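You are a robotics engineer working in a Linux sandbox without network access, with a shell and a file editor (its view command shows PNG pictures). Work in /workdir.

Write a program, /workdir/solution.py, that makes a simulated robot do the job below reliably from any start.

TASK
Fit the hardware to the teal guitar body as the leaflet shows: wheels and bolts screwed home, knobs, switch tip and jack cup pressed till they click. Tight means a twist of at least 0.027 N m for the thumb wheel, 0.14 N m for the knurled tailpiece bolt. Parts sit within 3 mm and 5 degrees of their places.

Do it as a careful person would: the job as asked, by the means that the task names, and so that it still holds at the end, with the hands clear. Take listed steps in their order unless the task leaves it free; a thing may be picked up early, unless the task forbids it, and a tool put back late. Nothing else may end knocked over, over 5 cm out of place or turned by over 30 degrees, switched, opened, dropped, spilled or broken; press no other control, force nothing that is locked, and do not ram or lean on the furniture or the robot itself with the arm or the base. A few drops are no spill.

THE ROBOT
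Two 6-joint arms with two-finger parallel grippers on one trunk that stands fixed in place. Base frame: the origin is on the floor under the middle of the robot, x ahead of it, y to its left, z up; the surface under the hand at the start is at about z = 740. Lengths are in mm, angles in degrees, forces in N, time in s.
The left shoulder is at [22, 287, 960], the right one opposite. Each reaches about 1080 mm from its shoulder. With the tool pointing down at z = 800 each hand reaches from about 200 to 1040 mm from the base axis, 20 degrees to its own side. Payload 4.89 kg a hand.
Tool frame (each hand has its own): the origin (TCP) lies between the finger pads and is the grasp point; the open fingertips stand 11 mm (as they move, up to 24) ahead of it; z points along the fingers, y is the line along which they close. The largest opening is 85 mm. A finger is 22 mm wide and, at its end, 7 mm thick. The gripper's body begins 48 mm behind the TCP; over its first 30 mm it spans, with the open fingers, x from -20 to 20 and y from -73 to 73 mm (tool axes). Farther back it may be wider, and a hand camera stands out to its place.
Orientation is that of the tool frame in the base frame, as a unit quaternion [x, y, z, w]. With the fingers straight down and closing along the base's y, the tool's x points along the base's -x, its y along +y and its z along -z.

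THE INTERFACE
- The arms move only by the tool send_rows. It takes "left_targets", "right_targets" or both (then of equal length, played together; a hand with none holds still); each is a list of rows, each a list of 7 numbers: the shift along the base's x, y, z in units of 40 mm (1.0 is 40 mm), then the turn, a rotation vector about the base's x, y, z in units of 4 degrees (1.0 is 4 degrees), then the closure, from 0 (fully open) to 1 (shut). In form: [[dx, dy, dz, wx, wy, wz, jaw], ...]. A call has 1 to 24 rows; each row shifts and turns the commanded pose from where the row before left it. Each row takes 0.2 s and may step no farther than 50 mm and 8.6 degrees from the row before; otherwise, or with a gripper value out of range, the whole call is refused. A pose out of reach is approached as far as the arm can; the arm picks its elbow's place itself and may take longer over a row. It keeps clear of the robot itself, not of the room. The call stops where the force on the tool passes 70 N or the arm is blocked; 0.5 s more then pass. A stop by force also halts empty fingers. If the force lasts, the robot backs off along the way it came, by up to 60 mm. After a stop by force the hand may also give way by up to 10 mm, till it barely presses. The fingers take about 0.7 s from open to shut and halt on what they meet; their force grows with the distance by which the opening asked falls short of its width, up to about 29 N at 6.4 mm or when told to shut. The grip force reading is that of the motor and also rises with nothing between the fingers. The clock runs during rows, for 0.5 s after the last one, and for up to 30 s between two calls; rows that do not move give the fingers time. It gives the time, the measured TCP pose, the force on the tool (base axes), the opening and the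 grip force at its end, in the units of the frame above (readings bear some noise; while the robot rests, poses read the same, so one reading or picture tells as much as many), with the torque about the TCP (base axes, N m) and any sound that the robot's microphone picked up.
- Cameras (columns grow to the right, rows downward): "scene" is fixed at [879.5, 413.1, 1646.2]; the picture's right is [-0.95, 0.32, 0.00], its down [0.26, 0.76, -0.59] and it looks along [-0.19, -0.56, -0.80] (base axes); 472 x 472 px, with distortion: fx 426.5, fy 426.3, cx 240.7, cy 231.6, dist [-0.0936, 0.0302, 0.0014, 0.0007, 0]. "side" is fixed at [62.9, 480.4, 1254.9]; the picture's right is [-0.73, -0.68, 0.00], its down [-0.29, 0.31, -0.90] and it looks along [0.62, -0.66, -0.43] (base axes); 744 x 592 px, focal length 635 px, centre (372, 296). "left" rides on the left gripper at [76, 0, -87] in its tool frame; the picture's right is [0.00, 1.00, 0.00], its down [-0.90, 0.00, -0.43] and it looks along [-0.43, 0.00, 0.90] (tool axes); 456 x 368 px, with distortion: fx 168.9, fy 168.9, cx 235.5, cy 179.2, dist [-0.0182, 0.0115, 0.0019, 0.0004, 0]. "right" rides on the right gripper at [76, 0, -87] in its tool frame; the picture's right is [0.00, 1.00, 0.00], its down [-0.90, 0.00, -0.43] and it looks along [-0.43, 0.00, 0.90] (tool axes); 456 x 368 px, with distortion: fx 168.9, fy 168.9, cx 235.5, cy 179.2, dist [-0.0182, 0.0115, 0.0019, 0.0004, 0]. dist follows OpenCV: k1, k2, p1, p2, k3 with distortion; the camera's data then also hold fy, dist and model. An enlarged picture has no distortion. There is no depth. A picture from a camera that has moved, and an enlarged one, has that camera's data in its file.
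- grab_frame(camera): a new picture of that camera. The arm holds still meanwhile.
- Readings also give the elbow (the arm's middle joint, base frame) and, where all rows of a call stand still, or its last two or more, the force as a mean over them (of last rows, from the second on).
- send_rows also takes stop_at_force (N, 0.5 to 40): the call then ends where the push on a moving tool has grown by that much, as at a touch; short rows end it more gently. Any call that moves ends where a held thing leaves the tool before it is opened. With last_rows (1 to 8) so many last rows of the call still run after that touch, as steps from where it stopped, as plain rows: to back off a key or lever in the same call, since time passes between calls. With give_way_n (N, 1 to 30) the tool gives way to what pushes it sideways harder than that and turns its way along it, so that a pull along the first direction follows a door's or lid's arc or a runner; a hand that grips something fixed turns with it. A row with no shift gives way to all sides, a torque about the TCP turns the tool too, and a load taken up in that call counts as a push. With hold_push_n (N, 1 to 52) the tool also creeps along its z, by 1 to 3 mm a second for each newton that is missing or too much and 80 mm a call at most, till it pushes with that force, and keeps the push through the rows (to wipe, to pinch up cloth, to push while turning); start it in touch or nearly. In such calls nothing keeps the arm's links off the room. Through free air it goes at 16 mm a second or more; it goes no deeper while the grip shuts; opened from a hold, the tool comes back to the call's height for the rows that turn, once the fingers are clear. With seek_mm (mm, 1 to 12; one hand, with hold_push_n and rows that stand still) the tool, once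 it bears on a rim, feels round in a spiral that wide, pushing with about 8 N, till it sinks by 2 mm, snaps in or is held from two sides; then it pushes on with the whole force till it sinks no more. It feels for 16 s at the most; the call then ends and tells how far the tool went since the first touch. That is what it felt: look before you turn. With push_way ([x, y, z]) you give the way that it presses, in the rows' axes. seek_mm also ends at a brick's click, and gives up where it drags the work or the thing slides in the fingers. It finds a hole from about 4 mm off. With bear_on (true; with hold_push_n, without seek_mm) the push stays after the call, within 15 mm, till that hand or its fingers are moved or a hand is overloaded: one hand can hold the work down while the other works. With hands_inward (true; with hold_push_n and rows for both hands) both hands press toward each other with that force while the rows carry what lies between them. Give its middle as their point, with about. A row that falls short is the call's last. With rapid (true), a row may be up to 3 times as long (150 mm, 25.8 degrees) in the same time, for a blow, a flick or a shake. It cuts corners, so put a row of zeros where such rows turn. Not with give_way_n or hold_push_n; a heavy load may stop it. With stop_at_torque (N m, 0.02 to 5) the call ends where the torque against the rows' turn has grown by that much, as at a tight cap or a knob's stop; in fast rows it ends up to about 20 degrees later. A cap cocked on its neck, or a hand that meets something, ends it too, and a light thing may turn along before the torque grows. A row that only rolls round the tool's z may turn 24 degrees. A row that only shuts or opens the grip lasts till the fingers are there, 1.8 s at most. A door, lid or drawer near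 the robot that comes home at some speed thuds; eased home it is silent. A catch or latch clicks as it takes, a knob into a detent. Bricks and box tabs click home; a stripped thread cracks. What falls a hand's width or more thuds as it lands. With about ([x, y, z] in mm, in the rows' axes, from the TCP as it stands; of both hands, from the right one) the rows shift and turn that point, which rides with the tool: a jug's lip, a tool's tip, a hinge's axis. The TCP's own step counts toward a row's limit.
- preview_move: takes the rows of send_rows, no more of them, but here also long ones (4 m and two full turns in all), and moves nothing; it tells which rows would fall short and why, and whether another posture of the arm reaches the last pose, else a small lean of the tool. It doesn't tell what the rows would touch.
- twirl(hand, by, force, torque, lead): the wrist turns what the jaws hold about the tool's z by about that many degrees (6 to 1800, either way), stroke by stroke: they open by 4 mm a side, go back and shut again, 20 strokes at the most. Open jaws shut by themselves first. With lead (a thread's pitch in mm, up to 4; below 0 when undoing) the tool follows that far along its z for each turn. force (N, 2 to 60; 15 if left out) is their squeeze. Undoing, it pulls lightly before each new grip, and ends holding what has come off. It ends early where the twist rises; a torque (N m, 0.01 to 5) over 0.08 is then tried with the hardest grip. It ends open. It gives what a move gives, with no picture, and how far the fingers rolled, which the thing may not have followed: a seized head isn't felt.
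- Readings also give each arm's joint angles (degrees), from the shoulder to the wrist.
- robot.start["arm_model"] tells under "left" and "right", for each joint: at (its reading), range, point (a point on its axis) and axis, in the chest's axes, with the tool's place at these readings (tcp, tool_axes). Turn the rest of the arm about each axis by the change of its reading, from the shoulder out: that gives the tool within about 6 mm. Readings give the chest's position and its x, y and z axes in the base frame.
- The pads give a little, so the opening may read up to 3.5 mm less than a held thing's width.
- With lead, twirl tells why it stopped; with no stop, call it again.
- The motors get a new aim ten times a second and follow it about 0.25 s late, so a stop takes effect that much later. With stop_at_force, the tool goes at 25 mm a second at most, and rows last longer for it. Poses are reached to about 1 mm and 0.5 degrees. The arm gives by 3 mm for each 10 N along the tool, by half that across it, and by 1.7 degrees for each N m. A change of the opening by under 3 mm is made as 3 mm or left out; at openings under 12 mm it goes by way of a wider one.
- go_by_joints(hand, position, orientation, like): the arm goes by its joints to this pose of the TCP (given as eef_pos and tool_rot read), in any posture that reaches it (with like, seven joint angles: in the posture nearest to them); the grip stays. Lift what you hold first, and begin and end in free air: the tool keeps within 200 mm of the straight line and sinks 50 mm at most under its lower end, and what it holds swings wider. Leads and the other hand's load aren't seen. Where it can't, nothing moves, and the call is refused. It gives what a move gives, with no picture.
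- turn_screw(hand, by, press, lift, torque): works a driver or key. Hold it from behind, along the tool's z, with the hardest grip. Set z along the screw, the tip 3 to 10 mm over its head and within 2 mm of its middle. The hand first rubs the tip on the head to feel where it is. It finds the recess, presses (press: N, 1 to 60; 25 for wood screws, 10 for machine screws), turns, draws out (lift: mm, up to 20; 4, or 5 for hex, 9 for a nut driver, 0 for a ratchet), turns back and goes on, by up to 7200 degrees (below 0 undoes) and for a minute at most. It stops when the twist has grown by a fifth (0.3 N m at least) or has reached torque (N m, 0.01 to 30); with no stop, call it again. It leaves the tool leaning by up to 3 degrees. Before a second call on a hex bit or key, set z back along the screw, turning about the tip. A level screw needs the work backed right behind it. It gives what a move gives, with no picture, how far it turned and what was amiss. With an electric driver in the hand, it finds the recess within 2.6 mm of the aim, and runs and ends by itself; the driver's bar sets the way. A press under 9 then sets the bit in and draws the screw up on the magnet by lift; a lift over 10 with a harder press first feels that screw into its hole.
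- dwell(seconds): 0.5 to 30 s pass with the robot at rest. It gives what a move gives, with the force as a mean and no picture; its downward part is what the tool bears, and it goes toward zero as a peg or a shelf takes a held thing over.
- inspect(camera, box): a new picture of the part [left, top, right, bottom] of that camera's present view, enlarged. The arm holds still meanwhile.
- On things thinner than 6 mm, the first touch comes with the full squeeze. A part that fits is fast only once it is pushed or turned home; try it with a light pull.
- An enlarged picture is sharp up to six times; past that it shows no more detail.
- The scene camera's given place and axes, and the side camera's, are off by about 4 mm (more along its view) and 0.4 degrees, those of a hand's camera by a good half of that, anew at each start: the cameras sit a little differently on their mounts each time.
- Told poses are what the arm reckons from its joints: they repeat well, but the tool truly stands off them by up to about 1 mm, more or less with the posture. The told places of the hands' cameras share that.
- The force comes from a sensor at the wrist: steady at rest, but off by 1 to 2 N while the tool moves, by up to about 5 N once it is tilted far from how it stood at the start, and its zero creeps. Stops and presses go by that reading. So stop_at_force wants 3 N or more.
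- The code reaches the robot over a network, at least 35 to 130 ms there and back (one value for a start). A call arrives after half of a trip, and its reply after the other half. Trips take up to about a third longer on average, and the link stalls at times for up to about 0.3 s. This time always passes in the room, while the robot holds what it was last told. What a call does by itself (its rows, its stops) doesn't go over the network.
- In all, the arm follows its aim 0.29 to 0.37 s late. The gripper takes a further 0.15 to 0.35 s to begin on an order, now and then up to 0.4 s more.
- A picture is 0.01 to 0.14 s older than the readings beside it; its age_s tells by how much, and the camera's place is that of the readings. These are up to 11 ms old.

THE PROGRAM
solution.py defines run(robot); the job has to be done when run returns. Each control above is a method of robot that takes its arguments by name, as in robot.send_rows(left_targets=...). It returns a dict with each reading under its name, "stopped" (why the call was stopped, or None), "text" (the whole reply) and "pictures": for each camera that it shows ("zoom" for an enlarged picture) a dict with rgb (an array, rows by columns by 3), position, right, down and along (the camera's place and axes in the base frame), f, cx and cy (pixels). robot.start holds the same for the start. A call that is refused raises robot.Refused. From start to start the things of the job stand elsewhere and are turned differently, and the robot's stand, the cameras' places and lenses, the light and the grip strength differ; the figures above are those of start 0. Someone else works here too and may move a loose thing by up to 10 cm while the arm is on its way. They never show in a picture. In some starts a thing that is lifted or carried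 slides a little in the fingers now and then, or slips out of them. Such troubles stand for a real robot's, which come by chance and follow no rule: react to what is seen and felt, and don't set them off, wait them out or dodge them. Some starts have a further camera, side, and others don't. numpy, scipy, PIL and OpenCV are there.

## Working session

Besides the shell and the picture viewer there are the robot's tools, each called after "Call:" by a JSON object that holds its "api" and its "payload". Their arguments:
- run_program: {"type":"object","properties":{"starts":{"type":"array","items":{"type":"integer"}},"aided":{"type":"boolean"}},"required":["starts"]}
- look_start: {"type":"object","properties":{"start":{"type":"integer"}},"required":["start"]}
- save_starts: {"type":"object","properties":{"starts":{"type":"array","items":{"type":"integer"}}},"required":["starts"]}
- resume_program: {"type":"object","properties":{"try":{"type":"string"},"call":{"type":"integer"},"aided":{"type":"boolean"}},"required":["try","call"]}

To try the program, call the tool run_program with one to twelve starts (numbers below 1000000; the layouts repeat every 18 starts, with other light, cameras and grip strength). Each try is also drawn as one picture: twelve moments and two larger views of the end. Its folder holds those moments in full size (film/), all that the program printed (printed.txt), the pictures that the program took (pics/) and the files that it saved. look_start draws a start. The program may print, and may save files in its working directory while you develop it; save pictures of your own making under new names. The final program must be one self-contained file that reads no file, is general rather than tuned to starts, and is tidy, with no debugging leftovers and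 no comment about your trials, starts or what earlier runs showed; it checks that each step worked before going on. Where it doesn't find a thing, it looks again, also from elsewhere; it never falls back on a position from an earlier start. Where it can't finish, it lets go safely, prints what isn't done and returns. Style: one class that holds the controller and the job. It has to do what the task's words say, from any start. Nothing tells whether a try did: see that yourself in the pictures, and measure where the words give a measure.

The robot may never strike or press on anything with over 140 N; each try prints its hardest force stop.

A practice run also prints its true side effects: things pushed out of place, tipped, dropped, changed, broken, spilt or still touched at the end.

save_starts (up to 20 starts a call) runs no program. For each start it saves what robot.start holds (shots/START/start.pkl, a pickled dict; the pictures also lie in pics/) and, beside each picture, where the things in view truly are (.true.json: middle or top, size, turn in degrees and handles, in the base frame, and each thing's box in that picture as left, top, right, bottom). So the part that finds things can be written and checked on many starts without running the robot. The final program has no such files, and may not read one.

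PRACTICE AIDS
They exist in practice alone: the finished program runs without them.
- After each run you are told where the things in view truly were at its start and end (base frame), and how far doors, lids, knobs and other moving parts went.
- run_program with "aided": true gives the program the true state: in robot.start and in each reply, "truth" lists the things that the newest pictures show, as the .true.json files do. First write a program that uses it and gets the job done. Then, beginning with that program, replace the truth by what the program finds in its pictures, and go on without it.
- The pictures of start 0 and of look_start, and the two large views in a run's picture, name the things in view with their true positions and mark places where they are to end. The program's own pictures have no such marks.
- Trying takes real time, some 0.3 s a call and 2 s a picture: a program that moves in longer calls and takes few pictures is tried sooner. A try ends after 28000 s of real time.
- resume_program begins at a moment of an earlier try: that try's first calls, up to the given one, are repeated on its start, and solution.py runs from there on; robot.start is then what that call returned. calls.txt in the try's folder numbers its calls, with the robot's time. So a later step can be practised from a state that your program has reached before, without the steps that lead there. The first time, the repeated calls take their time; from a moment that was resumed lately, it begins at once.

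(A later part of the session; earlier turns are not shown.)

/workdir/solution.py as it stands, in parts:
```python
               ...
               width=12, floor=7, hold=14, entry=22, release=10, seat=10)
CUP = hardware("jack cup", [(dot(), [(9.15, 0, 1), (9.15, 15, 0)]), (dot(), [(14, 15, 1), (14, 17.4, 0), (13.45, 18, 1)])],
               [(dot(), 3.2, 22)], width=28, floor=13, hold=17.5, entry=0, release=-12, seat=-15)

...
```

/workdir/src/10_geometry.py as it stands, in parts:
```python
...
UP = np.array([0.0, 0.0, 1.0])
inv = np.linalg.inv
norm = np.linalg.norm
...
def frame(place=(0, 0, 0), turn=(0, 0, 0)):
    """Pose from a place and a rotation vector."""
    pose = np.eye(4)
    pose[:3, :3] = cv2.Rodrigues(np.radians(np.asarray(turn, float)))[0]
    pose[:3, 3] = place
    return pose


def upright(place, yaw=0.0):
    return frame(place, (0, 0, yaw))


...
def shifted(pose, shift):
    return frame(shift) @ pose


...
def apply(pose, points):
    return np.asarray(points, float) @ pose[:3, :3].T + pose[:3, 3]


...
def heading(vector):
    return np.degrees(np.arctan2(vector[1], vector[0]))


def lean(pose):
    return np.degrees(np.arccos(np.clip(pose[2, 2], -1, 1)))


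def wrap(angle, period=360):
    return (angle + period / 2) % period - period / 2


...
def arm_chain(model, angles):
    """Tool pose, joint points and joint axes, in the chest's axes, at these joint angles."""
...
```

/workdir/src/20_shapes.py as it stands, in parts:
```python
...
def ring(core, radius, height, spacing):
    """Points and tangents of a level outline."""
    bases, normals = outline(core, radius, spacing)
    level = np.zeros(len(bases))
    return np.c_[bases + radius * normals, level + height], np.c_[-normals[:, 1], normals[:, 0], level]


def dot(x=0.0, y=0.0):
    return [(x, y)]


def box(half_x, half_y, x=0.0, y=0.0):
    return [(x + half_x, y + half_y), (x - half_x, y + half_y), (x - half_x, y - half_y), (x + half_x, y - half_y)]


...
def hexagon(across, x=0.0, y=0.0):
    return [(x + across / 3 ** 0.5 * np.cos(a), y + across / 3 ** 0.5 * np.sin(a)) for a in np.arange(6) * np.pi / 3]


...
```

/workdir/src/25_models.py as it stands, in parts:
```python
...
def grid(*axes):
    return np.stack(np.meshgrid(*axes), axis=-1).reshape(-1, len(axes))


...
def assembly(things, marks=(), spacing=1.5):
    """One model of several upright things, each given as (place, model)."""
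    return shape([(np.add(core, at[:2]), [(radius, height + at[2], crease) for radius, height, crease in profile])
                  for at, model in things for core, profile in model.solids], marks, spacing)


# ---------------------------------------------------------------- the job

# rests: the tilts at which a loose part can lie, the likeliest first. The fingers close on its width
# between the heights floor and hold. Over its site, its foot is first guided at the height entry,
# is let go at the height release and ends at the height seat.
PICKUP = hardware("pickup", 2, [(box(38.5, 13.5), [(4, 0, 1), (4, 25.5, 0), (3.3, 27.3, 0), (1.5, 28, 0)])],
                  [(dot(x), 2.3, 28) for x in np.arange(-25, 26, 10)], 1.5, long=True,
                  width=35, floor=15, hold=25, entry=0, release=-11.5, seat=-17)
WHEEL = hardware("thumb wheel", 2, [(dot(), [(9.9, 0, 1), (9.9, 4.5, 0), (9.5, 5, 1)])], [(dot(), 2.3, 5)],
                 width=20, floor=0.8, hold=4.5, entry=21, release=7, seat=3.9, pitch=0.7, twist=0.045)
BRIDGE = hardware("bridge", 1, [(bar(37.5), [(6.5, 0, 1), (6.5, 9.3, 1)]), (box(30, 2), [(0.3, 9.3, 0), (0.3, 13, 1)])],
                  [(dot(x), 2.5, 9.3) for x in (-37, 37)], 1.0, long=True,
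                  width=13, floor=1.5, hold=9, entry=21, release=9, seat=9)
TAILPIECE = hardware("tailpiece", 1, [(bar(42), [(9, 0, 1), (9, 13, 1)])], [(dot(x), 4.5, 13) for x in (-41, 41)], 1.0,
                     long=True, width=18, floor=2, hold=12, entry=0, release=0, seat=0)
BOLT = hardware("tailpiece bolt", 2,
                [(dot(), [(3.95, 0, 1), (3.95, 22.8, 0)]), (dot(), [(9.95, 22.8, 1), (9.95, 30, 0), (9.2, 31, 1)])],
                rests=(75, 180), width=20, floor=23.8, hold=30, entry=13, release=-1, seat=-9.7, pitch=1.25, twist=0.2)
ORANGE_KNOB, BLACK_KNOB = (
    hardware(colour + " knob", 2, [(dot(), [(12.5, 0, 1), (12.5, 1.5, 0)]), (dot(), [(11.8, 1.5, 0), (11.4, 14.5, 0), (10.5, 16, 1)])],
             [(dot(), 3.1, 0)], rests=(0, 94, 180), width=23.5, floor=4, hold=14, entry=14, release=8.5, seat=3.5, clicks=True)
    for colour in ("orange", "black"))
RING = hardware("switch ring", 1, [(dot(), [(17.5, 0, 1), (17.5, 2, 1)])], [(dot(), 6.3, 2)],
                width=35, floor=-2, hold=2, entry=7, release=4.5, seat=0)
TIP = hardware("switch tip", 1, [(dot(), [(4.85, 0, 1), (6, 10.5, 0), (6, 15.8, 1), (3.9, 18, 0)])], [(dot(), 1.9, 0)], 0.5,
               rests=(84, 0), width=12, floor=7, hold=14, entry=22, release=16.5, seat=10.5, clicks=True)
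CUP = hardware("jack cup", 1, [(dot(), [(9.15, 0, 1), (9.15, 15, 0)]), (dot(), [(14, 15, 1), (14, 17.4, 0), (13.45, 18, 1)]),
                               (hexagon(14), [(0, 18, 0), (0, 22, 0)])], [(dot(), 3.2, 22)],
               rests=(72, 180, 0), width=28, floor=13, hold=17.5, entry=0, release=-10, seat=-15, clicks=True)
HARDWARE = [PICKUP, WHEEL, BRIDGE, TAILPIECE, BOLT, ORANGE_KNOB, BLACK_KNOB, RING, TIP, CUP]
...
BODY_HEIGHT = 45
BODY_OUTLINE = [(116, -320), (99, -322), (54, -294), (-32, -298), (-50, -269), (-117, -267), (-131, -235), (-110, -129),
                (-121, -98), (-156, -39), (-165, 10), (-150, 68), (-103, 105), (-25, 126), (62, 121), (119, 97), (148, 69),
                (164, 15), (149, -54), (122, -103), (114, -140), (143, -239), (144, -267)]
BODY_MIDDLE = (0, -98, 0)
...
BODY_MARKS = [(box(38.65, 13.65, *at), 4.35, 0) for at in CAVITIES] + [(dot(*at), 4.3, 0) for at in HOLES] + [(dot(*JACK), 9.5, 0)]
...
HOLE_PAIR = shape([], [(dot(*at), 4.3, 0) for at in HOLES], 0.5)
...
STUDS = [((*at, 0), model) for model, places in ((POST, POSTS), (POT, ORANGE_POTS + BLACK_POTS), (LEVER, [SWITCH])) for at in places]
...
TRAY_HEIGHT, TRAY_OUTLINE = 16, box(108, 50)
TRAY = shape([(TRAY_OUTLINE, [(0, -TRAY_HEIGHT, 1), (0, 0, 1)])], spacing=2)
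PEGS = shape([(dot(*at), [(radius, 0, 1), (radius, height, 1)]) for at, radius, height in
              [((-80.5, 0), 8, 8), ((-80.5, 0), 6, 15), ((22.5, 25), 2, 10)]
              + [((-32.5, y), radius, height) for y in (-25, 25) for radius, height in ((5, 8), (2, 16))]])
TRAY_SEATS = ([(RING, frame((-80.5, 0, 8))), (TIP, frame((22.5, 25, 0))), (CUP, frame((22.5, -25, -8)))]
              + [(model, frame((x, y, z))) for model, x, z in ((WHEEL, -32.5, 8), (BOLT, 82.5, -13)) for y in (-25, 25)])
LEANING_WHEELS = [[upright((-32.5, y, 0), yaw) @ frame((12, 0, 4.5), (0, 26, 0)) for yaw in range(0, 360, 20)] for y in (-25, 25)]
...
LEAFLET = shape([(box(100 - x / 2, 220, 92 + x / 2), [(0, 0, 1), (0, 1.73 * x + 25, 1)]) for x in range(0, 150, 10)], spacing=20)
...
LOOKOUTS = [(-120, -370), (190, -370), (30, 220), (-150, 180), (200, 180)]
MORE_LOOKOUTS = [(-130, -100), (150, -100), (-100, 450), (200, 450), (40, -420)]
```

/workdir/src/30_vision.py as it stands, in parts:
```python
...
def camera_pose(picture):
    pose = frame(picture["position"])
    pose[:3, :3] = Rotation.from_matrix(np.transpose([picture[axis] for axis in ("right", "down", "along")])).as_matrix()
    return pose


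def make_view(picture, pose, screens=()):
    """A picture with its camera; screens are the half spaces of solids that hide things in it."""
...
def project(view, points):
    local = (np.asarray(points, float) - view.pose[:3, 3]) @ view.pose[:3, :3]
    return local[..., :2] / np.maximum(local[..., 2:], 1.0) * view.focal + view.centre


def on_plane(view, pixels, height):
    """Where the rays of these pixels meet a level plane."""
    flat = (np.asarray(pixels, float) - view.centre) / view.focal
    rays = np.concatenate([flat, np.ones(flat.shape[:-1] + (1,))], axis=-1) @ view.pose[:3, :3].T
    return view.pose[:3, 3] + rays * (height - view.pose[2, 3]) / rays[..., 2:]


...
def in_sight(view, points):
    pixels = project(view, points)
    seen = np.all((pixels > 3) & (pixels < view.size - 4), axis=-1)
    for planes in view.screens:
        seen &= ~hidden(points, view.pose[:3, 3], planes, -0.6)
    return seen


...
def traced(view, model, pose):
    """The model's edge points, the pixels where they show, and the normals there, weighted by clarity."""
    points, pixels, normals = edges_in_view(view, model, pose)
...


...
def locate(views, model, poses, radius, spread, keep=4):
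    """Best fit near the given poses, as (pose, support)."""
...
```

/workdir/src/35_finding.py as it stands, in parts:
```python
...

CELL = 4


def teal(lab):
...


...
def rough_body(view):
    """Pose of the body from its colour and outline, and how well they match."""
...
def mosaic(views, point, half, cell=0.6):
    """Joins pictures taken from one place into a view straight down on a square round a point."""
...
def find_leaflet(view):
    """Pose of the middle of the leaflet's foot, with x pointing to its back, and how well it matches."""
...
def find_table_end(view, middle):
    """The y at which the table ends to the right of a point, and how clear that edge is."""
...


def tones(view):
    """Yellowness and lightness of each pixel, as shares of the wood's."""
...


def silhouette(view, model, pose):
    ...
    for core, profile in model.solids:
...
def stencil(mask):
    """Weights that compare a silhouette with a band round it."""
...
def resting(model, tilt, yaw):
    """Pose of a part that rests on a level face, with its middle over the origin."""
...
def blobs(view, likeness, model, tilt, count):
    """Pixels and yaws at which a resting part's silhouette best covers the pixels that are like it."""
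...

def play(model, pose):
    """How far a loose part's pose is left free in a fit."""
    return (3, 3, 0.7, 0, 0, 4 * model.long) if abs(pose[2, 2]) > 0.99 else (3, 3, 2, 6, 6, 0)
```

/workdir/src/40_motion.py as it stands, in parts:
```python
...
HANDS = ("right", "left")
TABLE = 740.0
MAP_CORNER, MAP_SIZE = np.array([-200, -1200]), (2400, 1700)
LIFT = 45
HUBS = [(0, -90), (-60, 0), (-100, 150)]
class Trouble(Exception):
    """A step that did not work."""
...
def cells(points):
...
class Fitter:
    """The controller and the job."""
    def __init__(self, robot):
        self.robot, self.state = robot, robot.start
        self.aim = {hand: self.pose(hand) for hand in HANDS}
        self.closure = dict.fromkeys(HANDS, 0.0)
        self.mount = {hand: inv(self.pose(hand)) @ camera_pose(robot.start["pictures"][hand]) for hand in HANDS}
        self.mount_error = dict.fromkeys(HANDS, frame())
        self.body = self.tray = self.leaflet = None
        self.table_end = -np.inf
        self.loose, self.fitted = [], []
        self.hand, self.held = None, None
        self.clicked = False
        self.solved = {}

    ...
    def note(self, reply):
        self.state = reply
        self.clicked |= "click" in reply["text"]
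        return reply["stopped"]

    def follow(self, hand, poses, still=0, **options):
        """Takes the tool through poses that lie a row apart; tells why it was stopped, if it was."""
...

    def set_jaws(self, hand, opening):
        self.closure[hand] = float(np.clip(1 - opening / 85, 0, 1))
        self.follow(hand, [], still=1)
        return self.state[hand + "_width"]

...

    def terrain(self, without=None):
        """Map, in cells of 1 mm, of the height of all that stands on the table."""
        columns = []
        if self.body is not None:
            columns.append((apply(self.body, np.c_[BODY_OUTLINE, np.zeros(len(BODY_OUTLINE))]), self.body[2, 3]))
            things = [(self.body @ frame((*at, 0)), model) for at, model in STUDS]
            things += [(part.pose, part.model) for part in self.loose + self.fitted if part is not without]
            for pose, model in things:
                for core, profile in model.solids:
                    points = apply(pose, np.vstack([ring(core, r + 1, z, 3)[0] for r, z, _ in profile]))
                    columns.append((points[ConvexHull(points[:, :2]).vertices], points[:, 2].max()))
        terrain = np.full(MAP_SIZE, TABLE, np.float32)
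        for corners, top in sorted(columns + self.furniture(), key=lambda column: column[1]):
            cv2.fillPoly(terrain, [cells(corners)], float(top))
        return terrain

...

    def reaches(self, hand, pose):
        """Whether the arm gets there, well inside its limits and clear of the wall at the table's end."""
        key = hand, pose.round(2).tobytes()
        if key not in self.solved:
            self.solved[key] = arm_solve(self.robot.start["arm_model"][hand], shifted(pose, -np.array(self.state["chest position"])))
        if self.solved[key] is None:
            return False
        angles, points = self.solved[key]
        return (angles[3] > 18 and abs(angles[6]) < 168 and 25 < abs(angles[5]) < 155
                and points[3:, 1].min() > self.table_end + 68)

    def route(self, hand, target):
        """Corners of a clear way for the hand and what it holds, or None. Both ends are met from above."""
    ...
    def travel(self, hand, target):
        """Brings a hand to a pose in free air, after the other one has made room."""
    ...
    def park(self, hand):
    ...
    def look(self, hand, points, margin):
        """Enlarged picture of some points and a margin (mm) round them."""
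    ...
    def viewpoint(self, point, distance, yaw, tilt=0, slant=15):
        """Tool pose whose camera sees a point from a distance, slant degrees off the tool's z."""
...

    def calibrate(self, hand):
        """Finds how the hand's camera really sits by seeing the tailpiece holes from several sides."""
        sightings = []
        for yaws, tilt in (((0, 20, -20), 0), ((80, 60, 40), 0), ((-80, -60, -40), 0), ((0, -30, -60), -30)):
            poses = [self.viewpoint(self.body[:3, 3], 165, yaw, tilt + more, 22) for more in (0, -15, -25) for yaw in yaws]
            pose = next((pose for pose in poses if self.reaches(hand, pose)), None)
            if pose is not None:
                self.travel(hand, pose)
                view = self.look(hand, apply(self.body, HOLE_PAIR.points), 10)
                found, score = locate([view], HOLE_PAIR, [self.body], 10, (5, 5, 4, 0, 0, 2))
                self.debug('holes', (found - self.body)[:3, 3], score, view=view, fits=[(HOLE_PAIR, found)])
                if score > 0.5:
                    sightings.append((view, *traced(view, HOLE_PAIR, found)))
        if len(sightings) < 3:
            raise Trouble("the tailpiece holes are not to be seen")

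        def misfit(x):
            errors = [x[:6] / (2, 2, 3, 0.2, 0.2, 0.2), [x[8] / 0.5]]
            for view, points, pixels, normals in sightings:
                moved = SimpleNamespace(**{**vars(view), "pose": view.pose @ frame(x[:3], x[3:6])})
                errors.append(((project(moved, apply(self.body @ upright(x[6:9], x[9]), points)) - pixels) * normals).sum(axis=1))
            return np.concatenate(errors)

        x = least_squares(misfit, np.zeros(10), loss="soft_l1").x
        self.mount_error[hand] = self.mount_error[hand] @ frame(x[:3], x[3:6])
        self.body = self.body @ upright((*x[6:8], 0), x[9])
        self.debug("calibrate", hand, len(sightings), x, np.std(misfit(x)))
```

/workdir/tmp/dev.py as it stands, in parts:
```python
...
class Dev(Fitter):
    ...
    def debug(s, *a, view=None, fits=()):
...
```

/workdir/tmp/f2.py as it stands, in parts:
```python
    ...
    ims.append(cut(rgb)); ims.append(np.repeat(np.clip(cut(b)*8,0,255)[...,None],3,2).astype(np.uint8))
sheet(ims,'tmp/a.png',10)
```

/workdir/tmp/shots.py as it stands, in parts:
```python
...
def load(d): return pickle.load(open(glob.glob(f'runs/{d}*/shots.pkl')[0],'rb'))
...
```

```bash
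cd /workdir && python - <<'E'
s=open('src/25_models.py').read()
s=s.replace('''(dot(), [(14, 15, 1), (14, 17.4, 0), (13.45, 18, 1)]),
                               (hexagon(14), [(0, 18, 0), (0, 22, 0)])], [(dot(), 3.2, 22)],
               rests''','''(dot(), [(14, 15, 1), (14, 17.4, 0), (13.45, 18, 1)])],
               [(dot(), 3.2, 22)], rests''')
s=s.replace("# ---------------------------------------------------------------- the job\n\n","# ---------------------------------------------------------------- the job\n\nTABLE = 740.0\n\n")
open('src/25_models.py','w').write(s)

s=open('src/35_finding.py').read()
s=s.replace("CELL = 4\n","MAP_CORNER, MAP_SIZE, CELL = np.array([-200, -1200]), (2400, 1700), 4\n")
s=s.replace('''def play(model, pose):''','''def is_orange(view, mask):
    return np.percentile((tones(view)[0] + view.lab[..., 1] / 5)[cv2.erode(mask, np.ones((3, 3))) > 0], 85) > 2.5


def overlap(one, other):
    """Whether the middle of either part lies within the other."""
    return any((planes @ inv(a.pose) @ b.pose @ (0, 0, b.model.height / 2, 1)).max() < 4
               for a, b in ((one, other), (other, one)) for planes in a.model.hulls)


def play(model, pose):''')
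open('src/35_finding.py','w').write(s)

s=open('src/40_motion.py').read()
s=s.replace('''TABLE = 740.0
MAP_CORNER, MAP_SIZE = np.array([-200, -1200]), (2400, 1700)
''','')
s=s.replace('''self.clicked |= "click" in reply["text"]''','''self.clicked |= "snap" in reply["text"] or "click" in reply["text"]''')
s=s.replace("self.hand, self.held = None, None","self.hand, self.held, self.last_seen = None, None, None")
a=s.index("    def terrain(self"); b=s.index("    def reaches(self")
s=s[:a]+'''    def faces(self):
        """Corners of the level faces above the table: the body's top and the tray's."""
        return [apply(pose, [(x, y, 0) for x, y in corners])
                for pose, corners in ((self.body, BODY_OUTLINE), (self.tray, TRAY_OUTLINE)) if pose is not None]

    def standing(self, without=None):
        """Poses and models of all that is known to stand on the table, the tray and the body."""
        things = [(part.pose, part.model) for part in self.loose if part is not without]
        things += [(pose, model) for pose, model in ((self.tray, PEGS), (self.leaflet, LEAFLET)) if pose is not None]
        return things + [(self.body @ frame(at), model) for at, model in STUDS + self.fitted if self.body is not None]

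    def terrain(self, without=None):
        """Map of heights, in cells of 1 mm, with the walls behind the leaflet and at the table's end."""
        columns = self.faces()
        for pose, model in self.standing(without):
            for core, profile in model.solids:
                points = apply(pose, np.vstack([ring(core, r + 1, z, model.spacing + 2)[0] for r, z, _ in profile]))
                columns.append(np.maximum(points[ConvexHull(points[:, :2]).vertices], (-np.inf, -np.inf, points[:, 2].max())))
        if self.leaflet is not None:
            walls = box(300, 1000, self.leaflet[0, 3] + 510), box(2000, 300, 0, self.table_end - 315)
            columns += [np.c_[wall, [2000] * 4] for wall in walls]
        terrain = np.full(MAP_SIZE, TABLE, np.float32)
        for corners in sorted(columns, key=lambda corners: corners[0, 2]):
            cv2.fillPoly(terrain, [cells(corners)], float(corners[0, 2]))
        return terrain

'''+s[b:]
a=s.index("    def calibrate(self")
s=s[:a]+'''    def calibrate(self, hand):
        """Finds how the hand's camera really sits by seeing the tailpiece holes from several sides."""
        sightings = []
        for yaws, distance in (((0, 20, -20), 320), ((0, 20, -20), 160), ((80, 60, 40), 160), ((-80, -60, -40), 160)):
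            poses = [self.viewpoint(self.body[:3, 3], distance, yaw, tilt, 25) for tilt in (0, -15, -25) for yaw in yaws]
            pose = next((pose for pose in poses if self.reaches(hand, pose) and self.route(hand, pose)), None)
            if pose is not None:
                self.closure[hand] = 0.0
                self.travel(hand, pose)
                view = self.look(hand, apply(self.body, HOLE_PAIR.points), 14)
                found, score = locate([view], HOLE_PAIR, [self.body], 12, (5, 5, 4, 0, 0, 2))
                self.debug('holes', (found - self.body)[:3, 3], score, view=view, fits=[(HOLE_PAIR, found)])
                if score > 0.5:
                    sightings.append((view, *traced(view, HOLE_PAIR, found)))
        if len(sightings) < 3:
            raise Trouble("the tailpiece holes are not to be seen")

        def misfit(x):
            errors = [x[:6] / (2, 2, 3, 0.2, 0.2, 0.2)]
            for view, points, pixels, normals in sightings:
                moved = SimpleNamespace(**{**vars(view), "pose": view.pose @ frame(x[:3], x[3:6])})
                body = self.body @ upright((*x[6:8], 0), x[8])
                errors.append(((project(moved, apply(body, points)) - pixels) * normals).sum(axis=1))
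            return np.concatenate(errors)

        x = least_squares(misfit, np.zeros(9), loss="soft_l1").x
        self.mount_error[hand] = self.mount_error[hand] @ frame(x[:3], x[3:6])
        self.body = self.body @ upright((*x[6:8], 0), x[8])
        self.calibrated.add(hand)
        self.debug("calibrate", hand, len(sightings), x, np.std(misfit(x)))
'''
s=s.replace("        self.body = self.tray = self.leaflet = None\n","        self.calibrated = set()\n        self.body = self.tray = self.leaflet = None\n")
s=s.replace('''    def set_jaws(self''','''    def unwind(self, hand):
        """Rolls the wrist back to the middle of its range."""
        angles, aim = self.state[hand + "_joint angles"], self.aim[hand]
        turn = -angles[-1] * arm_chain(self.robot.start["arm_model"][hand], angles)[2][-1] @ aim[:3, 2]
        self.follow(hand, [aim @ frame(turn=(0, 0, part)) for part in np.linspace(0, turn, int(abs(turn) / 20) + 2)[1:]])

    def set_jaws(self''')
open('src/40_motion.py','w').write(s)
E
cat > src/45_survey.py <<'E'

    # ---- surveying

    def overlook(self, point, distance, yaws=(0, -45, 45, -90, 90)):
        """Brings a hand's camera over a point."""
        hands = sorted(HANDS, key=lambda hand: abs(point[1] - (250 if hand == "left" else -350)) - 150 * (hand == self.hand))
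        for tilt, yaw, hand in itertools.product((0, -10, -20, -30), yaws, [self.hand] if self.held else hands):
            pose = self.viewpoint(point, distance, yaw, tilt, 7)
            if self.reaches(hand, pose) and self.route(hand, pose):
                self.travel(hand, pose)
                return
        raise Trouble("there is no place to look from")

    def top_view(self, point, half):
        tiles = [apply(frame(point), grid((0, x), (0, y), [0])) for x in (-half, half) for y in (-half, half)]
        return mosaic([self.look(self.hand, tile, 6) for tile in tiles], point, half)

    def glimpse_body(self):
        """Finds the body roughly with any camera, with the arms moved aside if they hide it."""
        pictures = self.robot.start["pictures"]
        for _ in range(2):
            pose, score = max((rough_body(make_view(picture, camera_pose(picture))) for picture in pictures.values()),
                              key=lambda fit: fit[1])
            self.debug("glimpse", pose[:2, 3], heading(pose[:3, 0]), score)
            if score > 0.5:
                self.body = pose
                return
            for hand in HANDS:
                self.park(hand)
            pictures = {camera: self.robot.grab_frame(camera=camera)["pictures"][camera] for camera in pictures}
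        raise Trouble("the body is not to be seen")

    def find_body(self):
        """Measures the body's pose from above."""
        model = assembly(STUDS + self.fitted, BODY_MARKS)
        for yaws in ((0, 20, -20), (40, 0), (-40, 0)):
            middle = apply(self.body, BODY_MIDDLE)
            self.overlook(middle, 400, yaws)
            view = self.look(self.hand, middle, 240)
            rough, cover = rough_body(view)
            poses = [rough @ upright(BODY_MIDDLE, yaw) @ inv(frame(BODY_MIDDLE)) for yaw in range(-4, 5)]
            pose, score = locate([view], model, poses, 16, (8, 8, 3, 0, 0, 2))
            self.debug("body", (pose - self.body)[:3, 3], heading(pose[:3, 0]), cover, score, view=view)
            if cover > 0.4:
                self.body = upright((*pose[:2, 3], TABLE + BODY_HEIGHT), heading(pose[:3, 0]))
                if score > 0.5:
                    return
        raise Trouble("the body is not to be seen")

    def find_bounds(self):
        """Finds the leaflet and the table's end, to keep clear of them."""
        middle = apply(self.body, BODY_MIDDLE)
        for yaws in ((0, 20, -20), (30, 0), (-30, 0)):
            self.overlook(middle, 400, yaws)
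            self.set_jaws(self.hand, 0)
            view = self.look(self.hand, middle, 2000)
            (leaflet, score), (end, clarity) = find_leaflet(view), find_table_end(view, middle)
            self.debug("bounds", leaflet[:2, 3], heading(leaflet[:3, 0]), score, end, clarity, view=view)
            if min(score, clarity) > 0.5:
                self.leaflet, self.table_end = leaflet, end
                return
        raise Trouble("the leaflet or the table's end is not to be seen")

    def find_tray(self, view, point):
        """Looks for the tray, and tells its two ends apart by the parts on it."""
        poses = [upright((*point[:2], TABLE + TRAY_HEIGHT), yaw) for yaw in range(0, 180, 3)]
        pose, score = locate([view], TRAY, poses, 110, (5, 5, 0, 0, 0, 3))
        ends = [pose @ upright((0, 0, 0), turn) for turn in (0, 180)]
        seated = [sum(locate([view], model, [end @ seat], 3, play(model, seat), 1)[1] > 0.6 for model, seat in TRAY_SEATS)
                  for end in ends] if score > 0.55 else [0]
        self.debug("tray", pose[:2, 3], heading(pose[:3, 0]), score, seated)
        if max(seated) > 1:
            self.tray = ends[np.argmax(seated)]

    def missing(self, model):
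        return model.count - sum(part.model is model for part in self.loose) - sum(other is model for _, other in self.fitted)

    def enter(self, part):
        if self.missing(part.model) and not any(overlap(part, other) for other in self.loose + self.mistaken):
            self.loose.append(part)
            self.debug("enter", part.model.name, apply(part.pose, (0, 0, part.model.height / 2)), lean(part.pose), part.score)

    def rest_place(self, view, pixel, height):
        """The spot under a point that shows at a pixel, at some height over the face that it rests on."""
        for corners in self.faces():
            point = on_plane(view, pixel, corners[0, 2] + height)
            if cv2.pointPolygonTest(corners[:, :2].astype(np.float32), tuple(point[:2]), False) > 0:
                return point - UP * height
        return on_plane(view, pixel, TABLE + height) - UP * height

    def trials(self, view, likeness, model):
        """Groups of poses worth fitting for a part, each as (poses, radius, handicap)."""
        for rank, tilt in enumerate(model.rests):
            turns = range(-8, 9, 4) if model.long else (-20, 0, 20, 160, 180, 200) if tilt % 180 else [0]
            height = apply(resting(model, tilt, 0), (0, 0, model.height / 2))[2]
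            for pixel, yaw in blobs(view, likeness, model, tilt, model.count + 2):
                spot = self.rest_place(view, pixel, height)
                if spot[1] > self.table_end:
                    yield [shifted(resting(model, tilt, yaw + turn), spot) for turn in turns], 7, 0.15 * rank
        for poses in LEANING_WHEELS if model is WHEEL and self.tray is not None else ():
            yield [self.tray @ pose for pose in poses], 2, -0.1

    def candidates(self, view):
        """Missing parts that a view from above seems to show, scored by their edges and their colour."""
        tone, light = tones(view)
        foreign = np.clip((abs(tone - 1.05) - 0.25) / 0.2, 0, 1) * ~teal(view.lab)
        for pose, model in self.standing():
            foreign *= 1 - cv2.dilate(silhouette(view, model, pose), np.ones((3, 3)))
        for model in filter(self.missing, HARDWARE):
            likeness = foreign if model is BLACK_KNOB else foreign * np.clip((light - 0.4) / 0.15, 0, 1)
            for poses, radius, handicap in self.trials(view, likeness, model):
                pose, score = locate([view], model, poses, radius, play(model, poses[0]), 2)
                mask = silhouette(view, model, pose)
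                if (score > 0.45 and in_sight(view, apply(pose, model.points)).mean() > 0.9
                        and (model is BRIDGE or is_orange(view, mask) == (model is ORANGE_KNOB))):
                    yield SimpleNamespace(model=model, pose=pose, score=score + (stencil(mask) * likeness).sum() - handicap)

    def survey(self, places):
        """Looks down on some places and enters the missing parts that are seen there."""
        views = []
        for place in places:
            point = np.array([*place[:2], TABLE])
            self.overlook(point, 420)
            views.append(view := self.top_view(point, 205))
            self.debug("survey", point, view=view)
            if self.tray is None:
                self.find_tray(view, point)
            for model, seat in TRAY_SEATS if self.tray is not None else ():
                pose, score = locate([view], model, [self.tray @ seat], 3, play(model, seat), 2)
                if score > 0.6 and norm((pose - self.tray @ seat)[:2, 3]) < 3:
                    self.enter(SimpleNamespace(model=model, pose=pose, score=score))
        for part in sorted((part for view in views for part in self.candidates(view)), key=lambda part: -part.score):
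            if part.score > 1.05:
                self.enter(part)

    def find(self, model, site):
        """A loose part of a kind; if none is known, it is looked for, first where it was last seen."""
        places = [apply(self.body, (*at, 0)) for at in LOOKOUTS + MORE_LOOKOUTS]
        if self.last_seen is not None:
            places = sorted(places + [self.last_seen], key=lambda place: norm((place - self.last_seen)[:2]))
        while not (parts := [part for part in self.loose if part.model is model]):
            if not places:
                self.mistaken = []
                raise Trouble("it is nowhere to be seen")
            try:
                self.survey([places.pop(0)])
            except Trouble:
                continue
        return min(parts, key=lambda part: norm((part.pose - site)[:2, 3]))
E
python - <<'E'
s=open('/workdir/src/40_motion.py').read()
s=s.replace("self.loose, self.fitted = [], []","self.loose, self.fitted, self.mistaken = [], [], []")
open('/workdir/src/40_motion.py','w').write(s)
E
cat > tmp/f9.py <<'E'
import glob,pickle,sys,time
exec(''.join(open(f).read() for f in sorted(glob.glob('/workdir/src/[1-4]*.py'))))
np.set_printoptions(suppress=True,linewidth=200,precision=2)
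from multiprocessing import Pool
cv2.setNumThreads(1)
names = {'cream pickup': PICKUP, 'six-saddle bridge': BRIDGE, 'tailpiece': TAILPIECE, 'cream switch ring': RING, 'thumb wheel': WHEEL, 'knurled tailpiece bolt': BOLT,'orange ribbed knob': ORANGE_KNOB, 'black ribbed knob': BLACK_KNOB, 'cream switch tip': TIP, 'jack cup': CUP}
def V(e): return make_view(e,e['pose'],e['screens'])
def one(f):
    e=pickle.load(open(f,'rb')); bx,by=e['b']; s=Fitter.__new__(Fitter); t0=time.time()
    s.body=frame((bx,by+98.7,785)); s.tray=None; s.leaflet=find_leaflet(V(e['wide']))[0]; s.table_end=by-405; s.loose=[];s.fitted=[];s.mistaken=[]
    log=[]; s.debug=lambda *a,**k:log.append(a); s.overlook=lambda *a:None; it=iter(range(5)); s.top_view=lambda *a:V(e[f'm{next(it)}'])
    s.survey([apply(s.body,(*at,0)) for at in LOOKOUTS])
    out=[f[5:16],round(time.time()-t0),'tray',[round(a[3],2) for a in log if a[0]=='tray'][:3],'low',round(min(p.score for p in s.loose if p.score>1),2)]
    for t in e['truth']:
        if t['name'] in names:
            c=[p for p in s.loose if p.model is names[t['name']]]
            p=min(c,key=lambda p:norm(apply(p.pose,(0,0,p.model.height/2))-t['centre']),default=None)
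            if p is None: out.append(('MISS',t['name'])); continue
            d=apply(p.pose,(0,0,p.model.height/2))-t['centre']
            if norm(d)>7 or abs(lean(p.pose)-t['tilt'])>10: out.append((t['name'],d.round(),round(lean(p.pose)),t['tilt'],round(p.score,2)))
            if p.model is TIP: out.append(('tipdir',round(wrap(heading(p.pose[:3,2])-t['yaw']))))
    return out
if __name__=='__main__':
    for o in Pool(2).imap(one,sorted(glob.glob('runs/01[3-5]*/log.pkl'))): print(*o)
E
time python tmp/f9.py
```

```text
013_start36 23 tray [np.float64(0.5), np.float64(0.28), np.float64(0.98)] low 1.27 ('tipdir', -112)
014_start37 20 tray [np.float64(0.48), np.float64(0.25), np.float64(0.83)] low 1.28 ('tipdir', -75)
014_start38 21 tray [np.float64(0.48), np.float64(0.52), np.float64(0.87)] low 1.36 ('tipdir', 107)
014_start39 31 tray [np.float64(0.5), np.float64(0.27), np.float64(0.52)] low 1.24 ('cream switch ring', array([ -3.,  -1., -24.]), 0, 0, np.float64(1.31)) ('thumb wheel', array([123.,   6., -23.]), 0, 0, np.float64(1.67)) ('knurled tailpiece bolt', array([-96.,  -1., -10.]), 72, 0, np.float64(1.27)) ('thumb wheel', array([127.,  -1., -23.]), 0, 0, np.float64(1.68)) ('knurled tailpiece bolt', array([-97.,  -5., -10.]), 73, 0, np.float64(1.24)) ('cream switch tip', array([ -1.,  -4., -15.]), 82, 84, np.float64(1.44)) ('tipdir', 109) ('jack cup', array([ 2., -2., -8.]), 0, 0, np.float64(1.49))
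014_start40 22 tray [np.float64(0.49), np.float64(0.47), np.float64(0.85)] low 1.46 ('tipdir', -103)
014_start41 20 tray [np.float64(0.53), np.float64(0.39), np.float64(0.7)] low 1.49 ('tipdir', -111)
014_start42 23 tray [np.float64(0.49), np.float64(0.4), np.float64(0.78)] low 1.38 ('tipdir', 86)
014_start43 22 tray [np.float64(0.46), np.float64(0.24), np.float64(0.82)] low 1.27 ('tipdir', -110)
014_start44 22 tray [np.float64(0.49), np.float64(0.3), np.float64(0.95)] low 1.14 ('tipdir', 107)
014_start45 23 tray [np.float64(0.53), np.float64(0.26), np.float64(0.81)] low 1.35 ('tipdir', 75)
015_start46 21 tray [np.float64(0.49), np.float64(0.27), np.float64(0.77)] low 1.39 ('tipdir', 90)
015_start47 25 tray [np.float64(0.63), np.float64(0.25), np.float64(0.87)] low 1.28 ('tipdir', -110)
015_start48 24 tray [np.float64(0.49), np.float64(0.42), np.float64(0.71)] low 1.38 ('tipdir', -66)
015_start49 24 tray [np.float64(0.42), np.float64(0.18), np.float64(0.86)] low 1.2 ('tipdir', -99)
015_start50 23 tray [np.float64(0.49), np.float64(0.31), np.float64(0.86)] low 1.39 ('tipdir', -104)
015_start51 22 tray [np.float64(0.48), np.float64(0.53), np.float64(0.92)] low 1.29 ('tipdir', 108)
015_start52 23 tray [np.float64(0.49), np.float64(0.35), np.float64(0.84)] low 1.24 ('tipdir', 108)
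015_start53 21 tray [np.float64(0.51), np.float64(0.26), np.float64(0.94)] low 1.3 ('MISS', 'six-saddle bridge') ('tipdir', -107)
real	3m31.837s
user	6m39.078s
sys	0m7.354s
```

```bash
cd /workdir && python - <<'E'
s=open('src/45_survey.py').read()
s=s.replace("pose, score = locate([view], TRAY, poses, 110, (5, 5, 0, 0, 0, 3))\n        ends = [pose @ upright((0, 0, 0), turn) for turn in (0, 180)]",
"pose, score = locate([view], TRAY, poses, 110, (5, 5, 2, 0, 0, 3))\n        ends = [upright((*pose[:2, 3], TABLE + TRAY_HEIGHT), heading(pose[:3, 0]) + turn) for turn in (0, 180)]")
open('src/45_survey.py','w').write(s)
E
cat > tmp/f10.py <<'E'
exec(open('tmp/f9.py').read().split("def one")[0])
e=pickle.load(open(glob.glob('runs/01[3-5]_start53/log.pkl')[0],'rb')); v=V(e['m1'])
tone,light=tones(v); foreign=np.clip((abs(tone - 1.05) - 0.25) / 0.2, 0, 1) * ~teal(v.lab); like=foreign*np.clip((light - 0.4) / 0.15, 0, 1)
for px,yaw in blobs(v,like,BRIDGE,0,6):
    q=on_plane(v,px,746); p,sc=locate([v],BRIDGE,[shifted(resting(BRIDGE,0,yaw+t),(*q[:2],740)) for t in range(-8,9,4)],7,(3,3,.7,0,0,4),2); print(px,yaw,q,sc,(stencil(silhouette(v,BRIDGE,p))*like).sum())
cv2.imwrite('tmp/a.png',np.hstack([v.rgb[...,::-1],np.repeat(like[...,None]*255,3,2).astype(np.uint8)]))
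E
python tmp/f10.py
```

```text
(np.int64(145), np.int64(439)) 140 [ 682.56 -499.64  746.  ] 0.21206697955421902 0.020719722
(np.int64(173), np.int64(402)) 140 [ 699.11 -477.77  746.  ] 0.36042909410982454 0.42342782
(np.int64(490), np.int64(154)) 0 [ 886.47 -331.19  746.  ] 0.2904509434926315 -0.037424743
(np.int64(447), np.int64(440)) 30 [ 861.06 -500.23  746.  ] 0.6712767464851745 0.5309749
(np.int64(476), np.int64(196)) 0 [ 878.2  -356.02  746.  ] 0.16265137031950602 0.29941422
(np.int64(682), np.int64(53)) 0 [ 999.95 -271.5   746.  ] 0.1511474411640947 0.35053056
```

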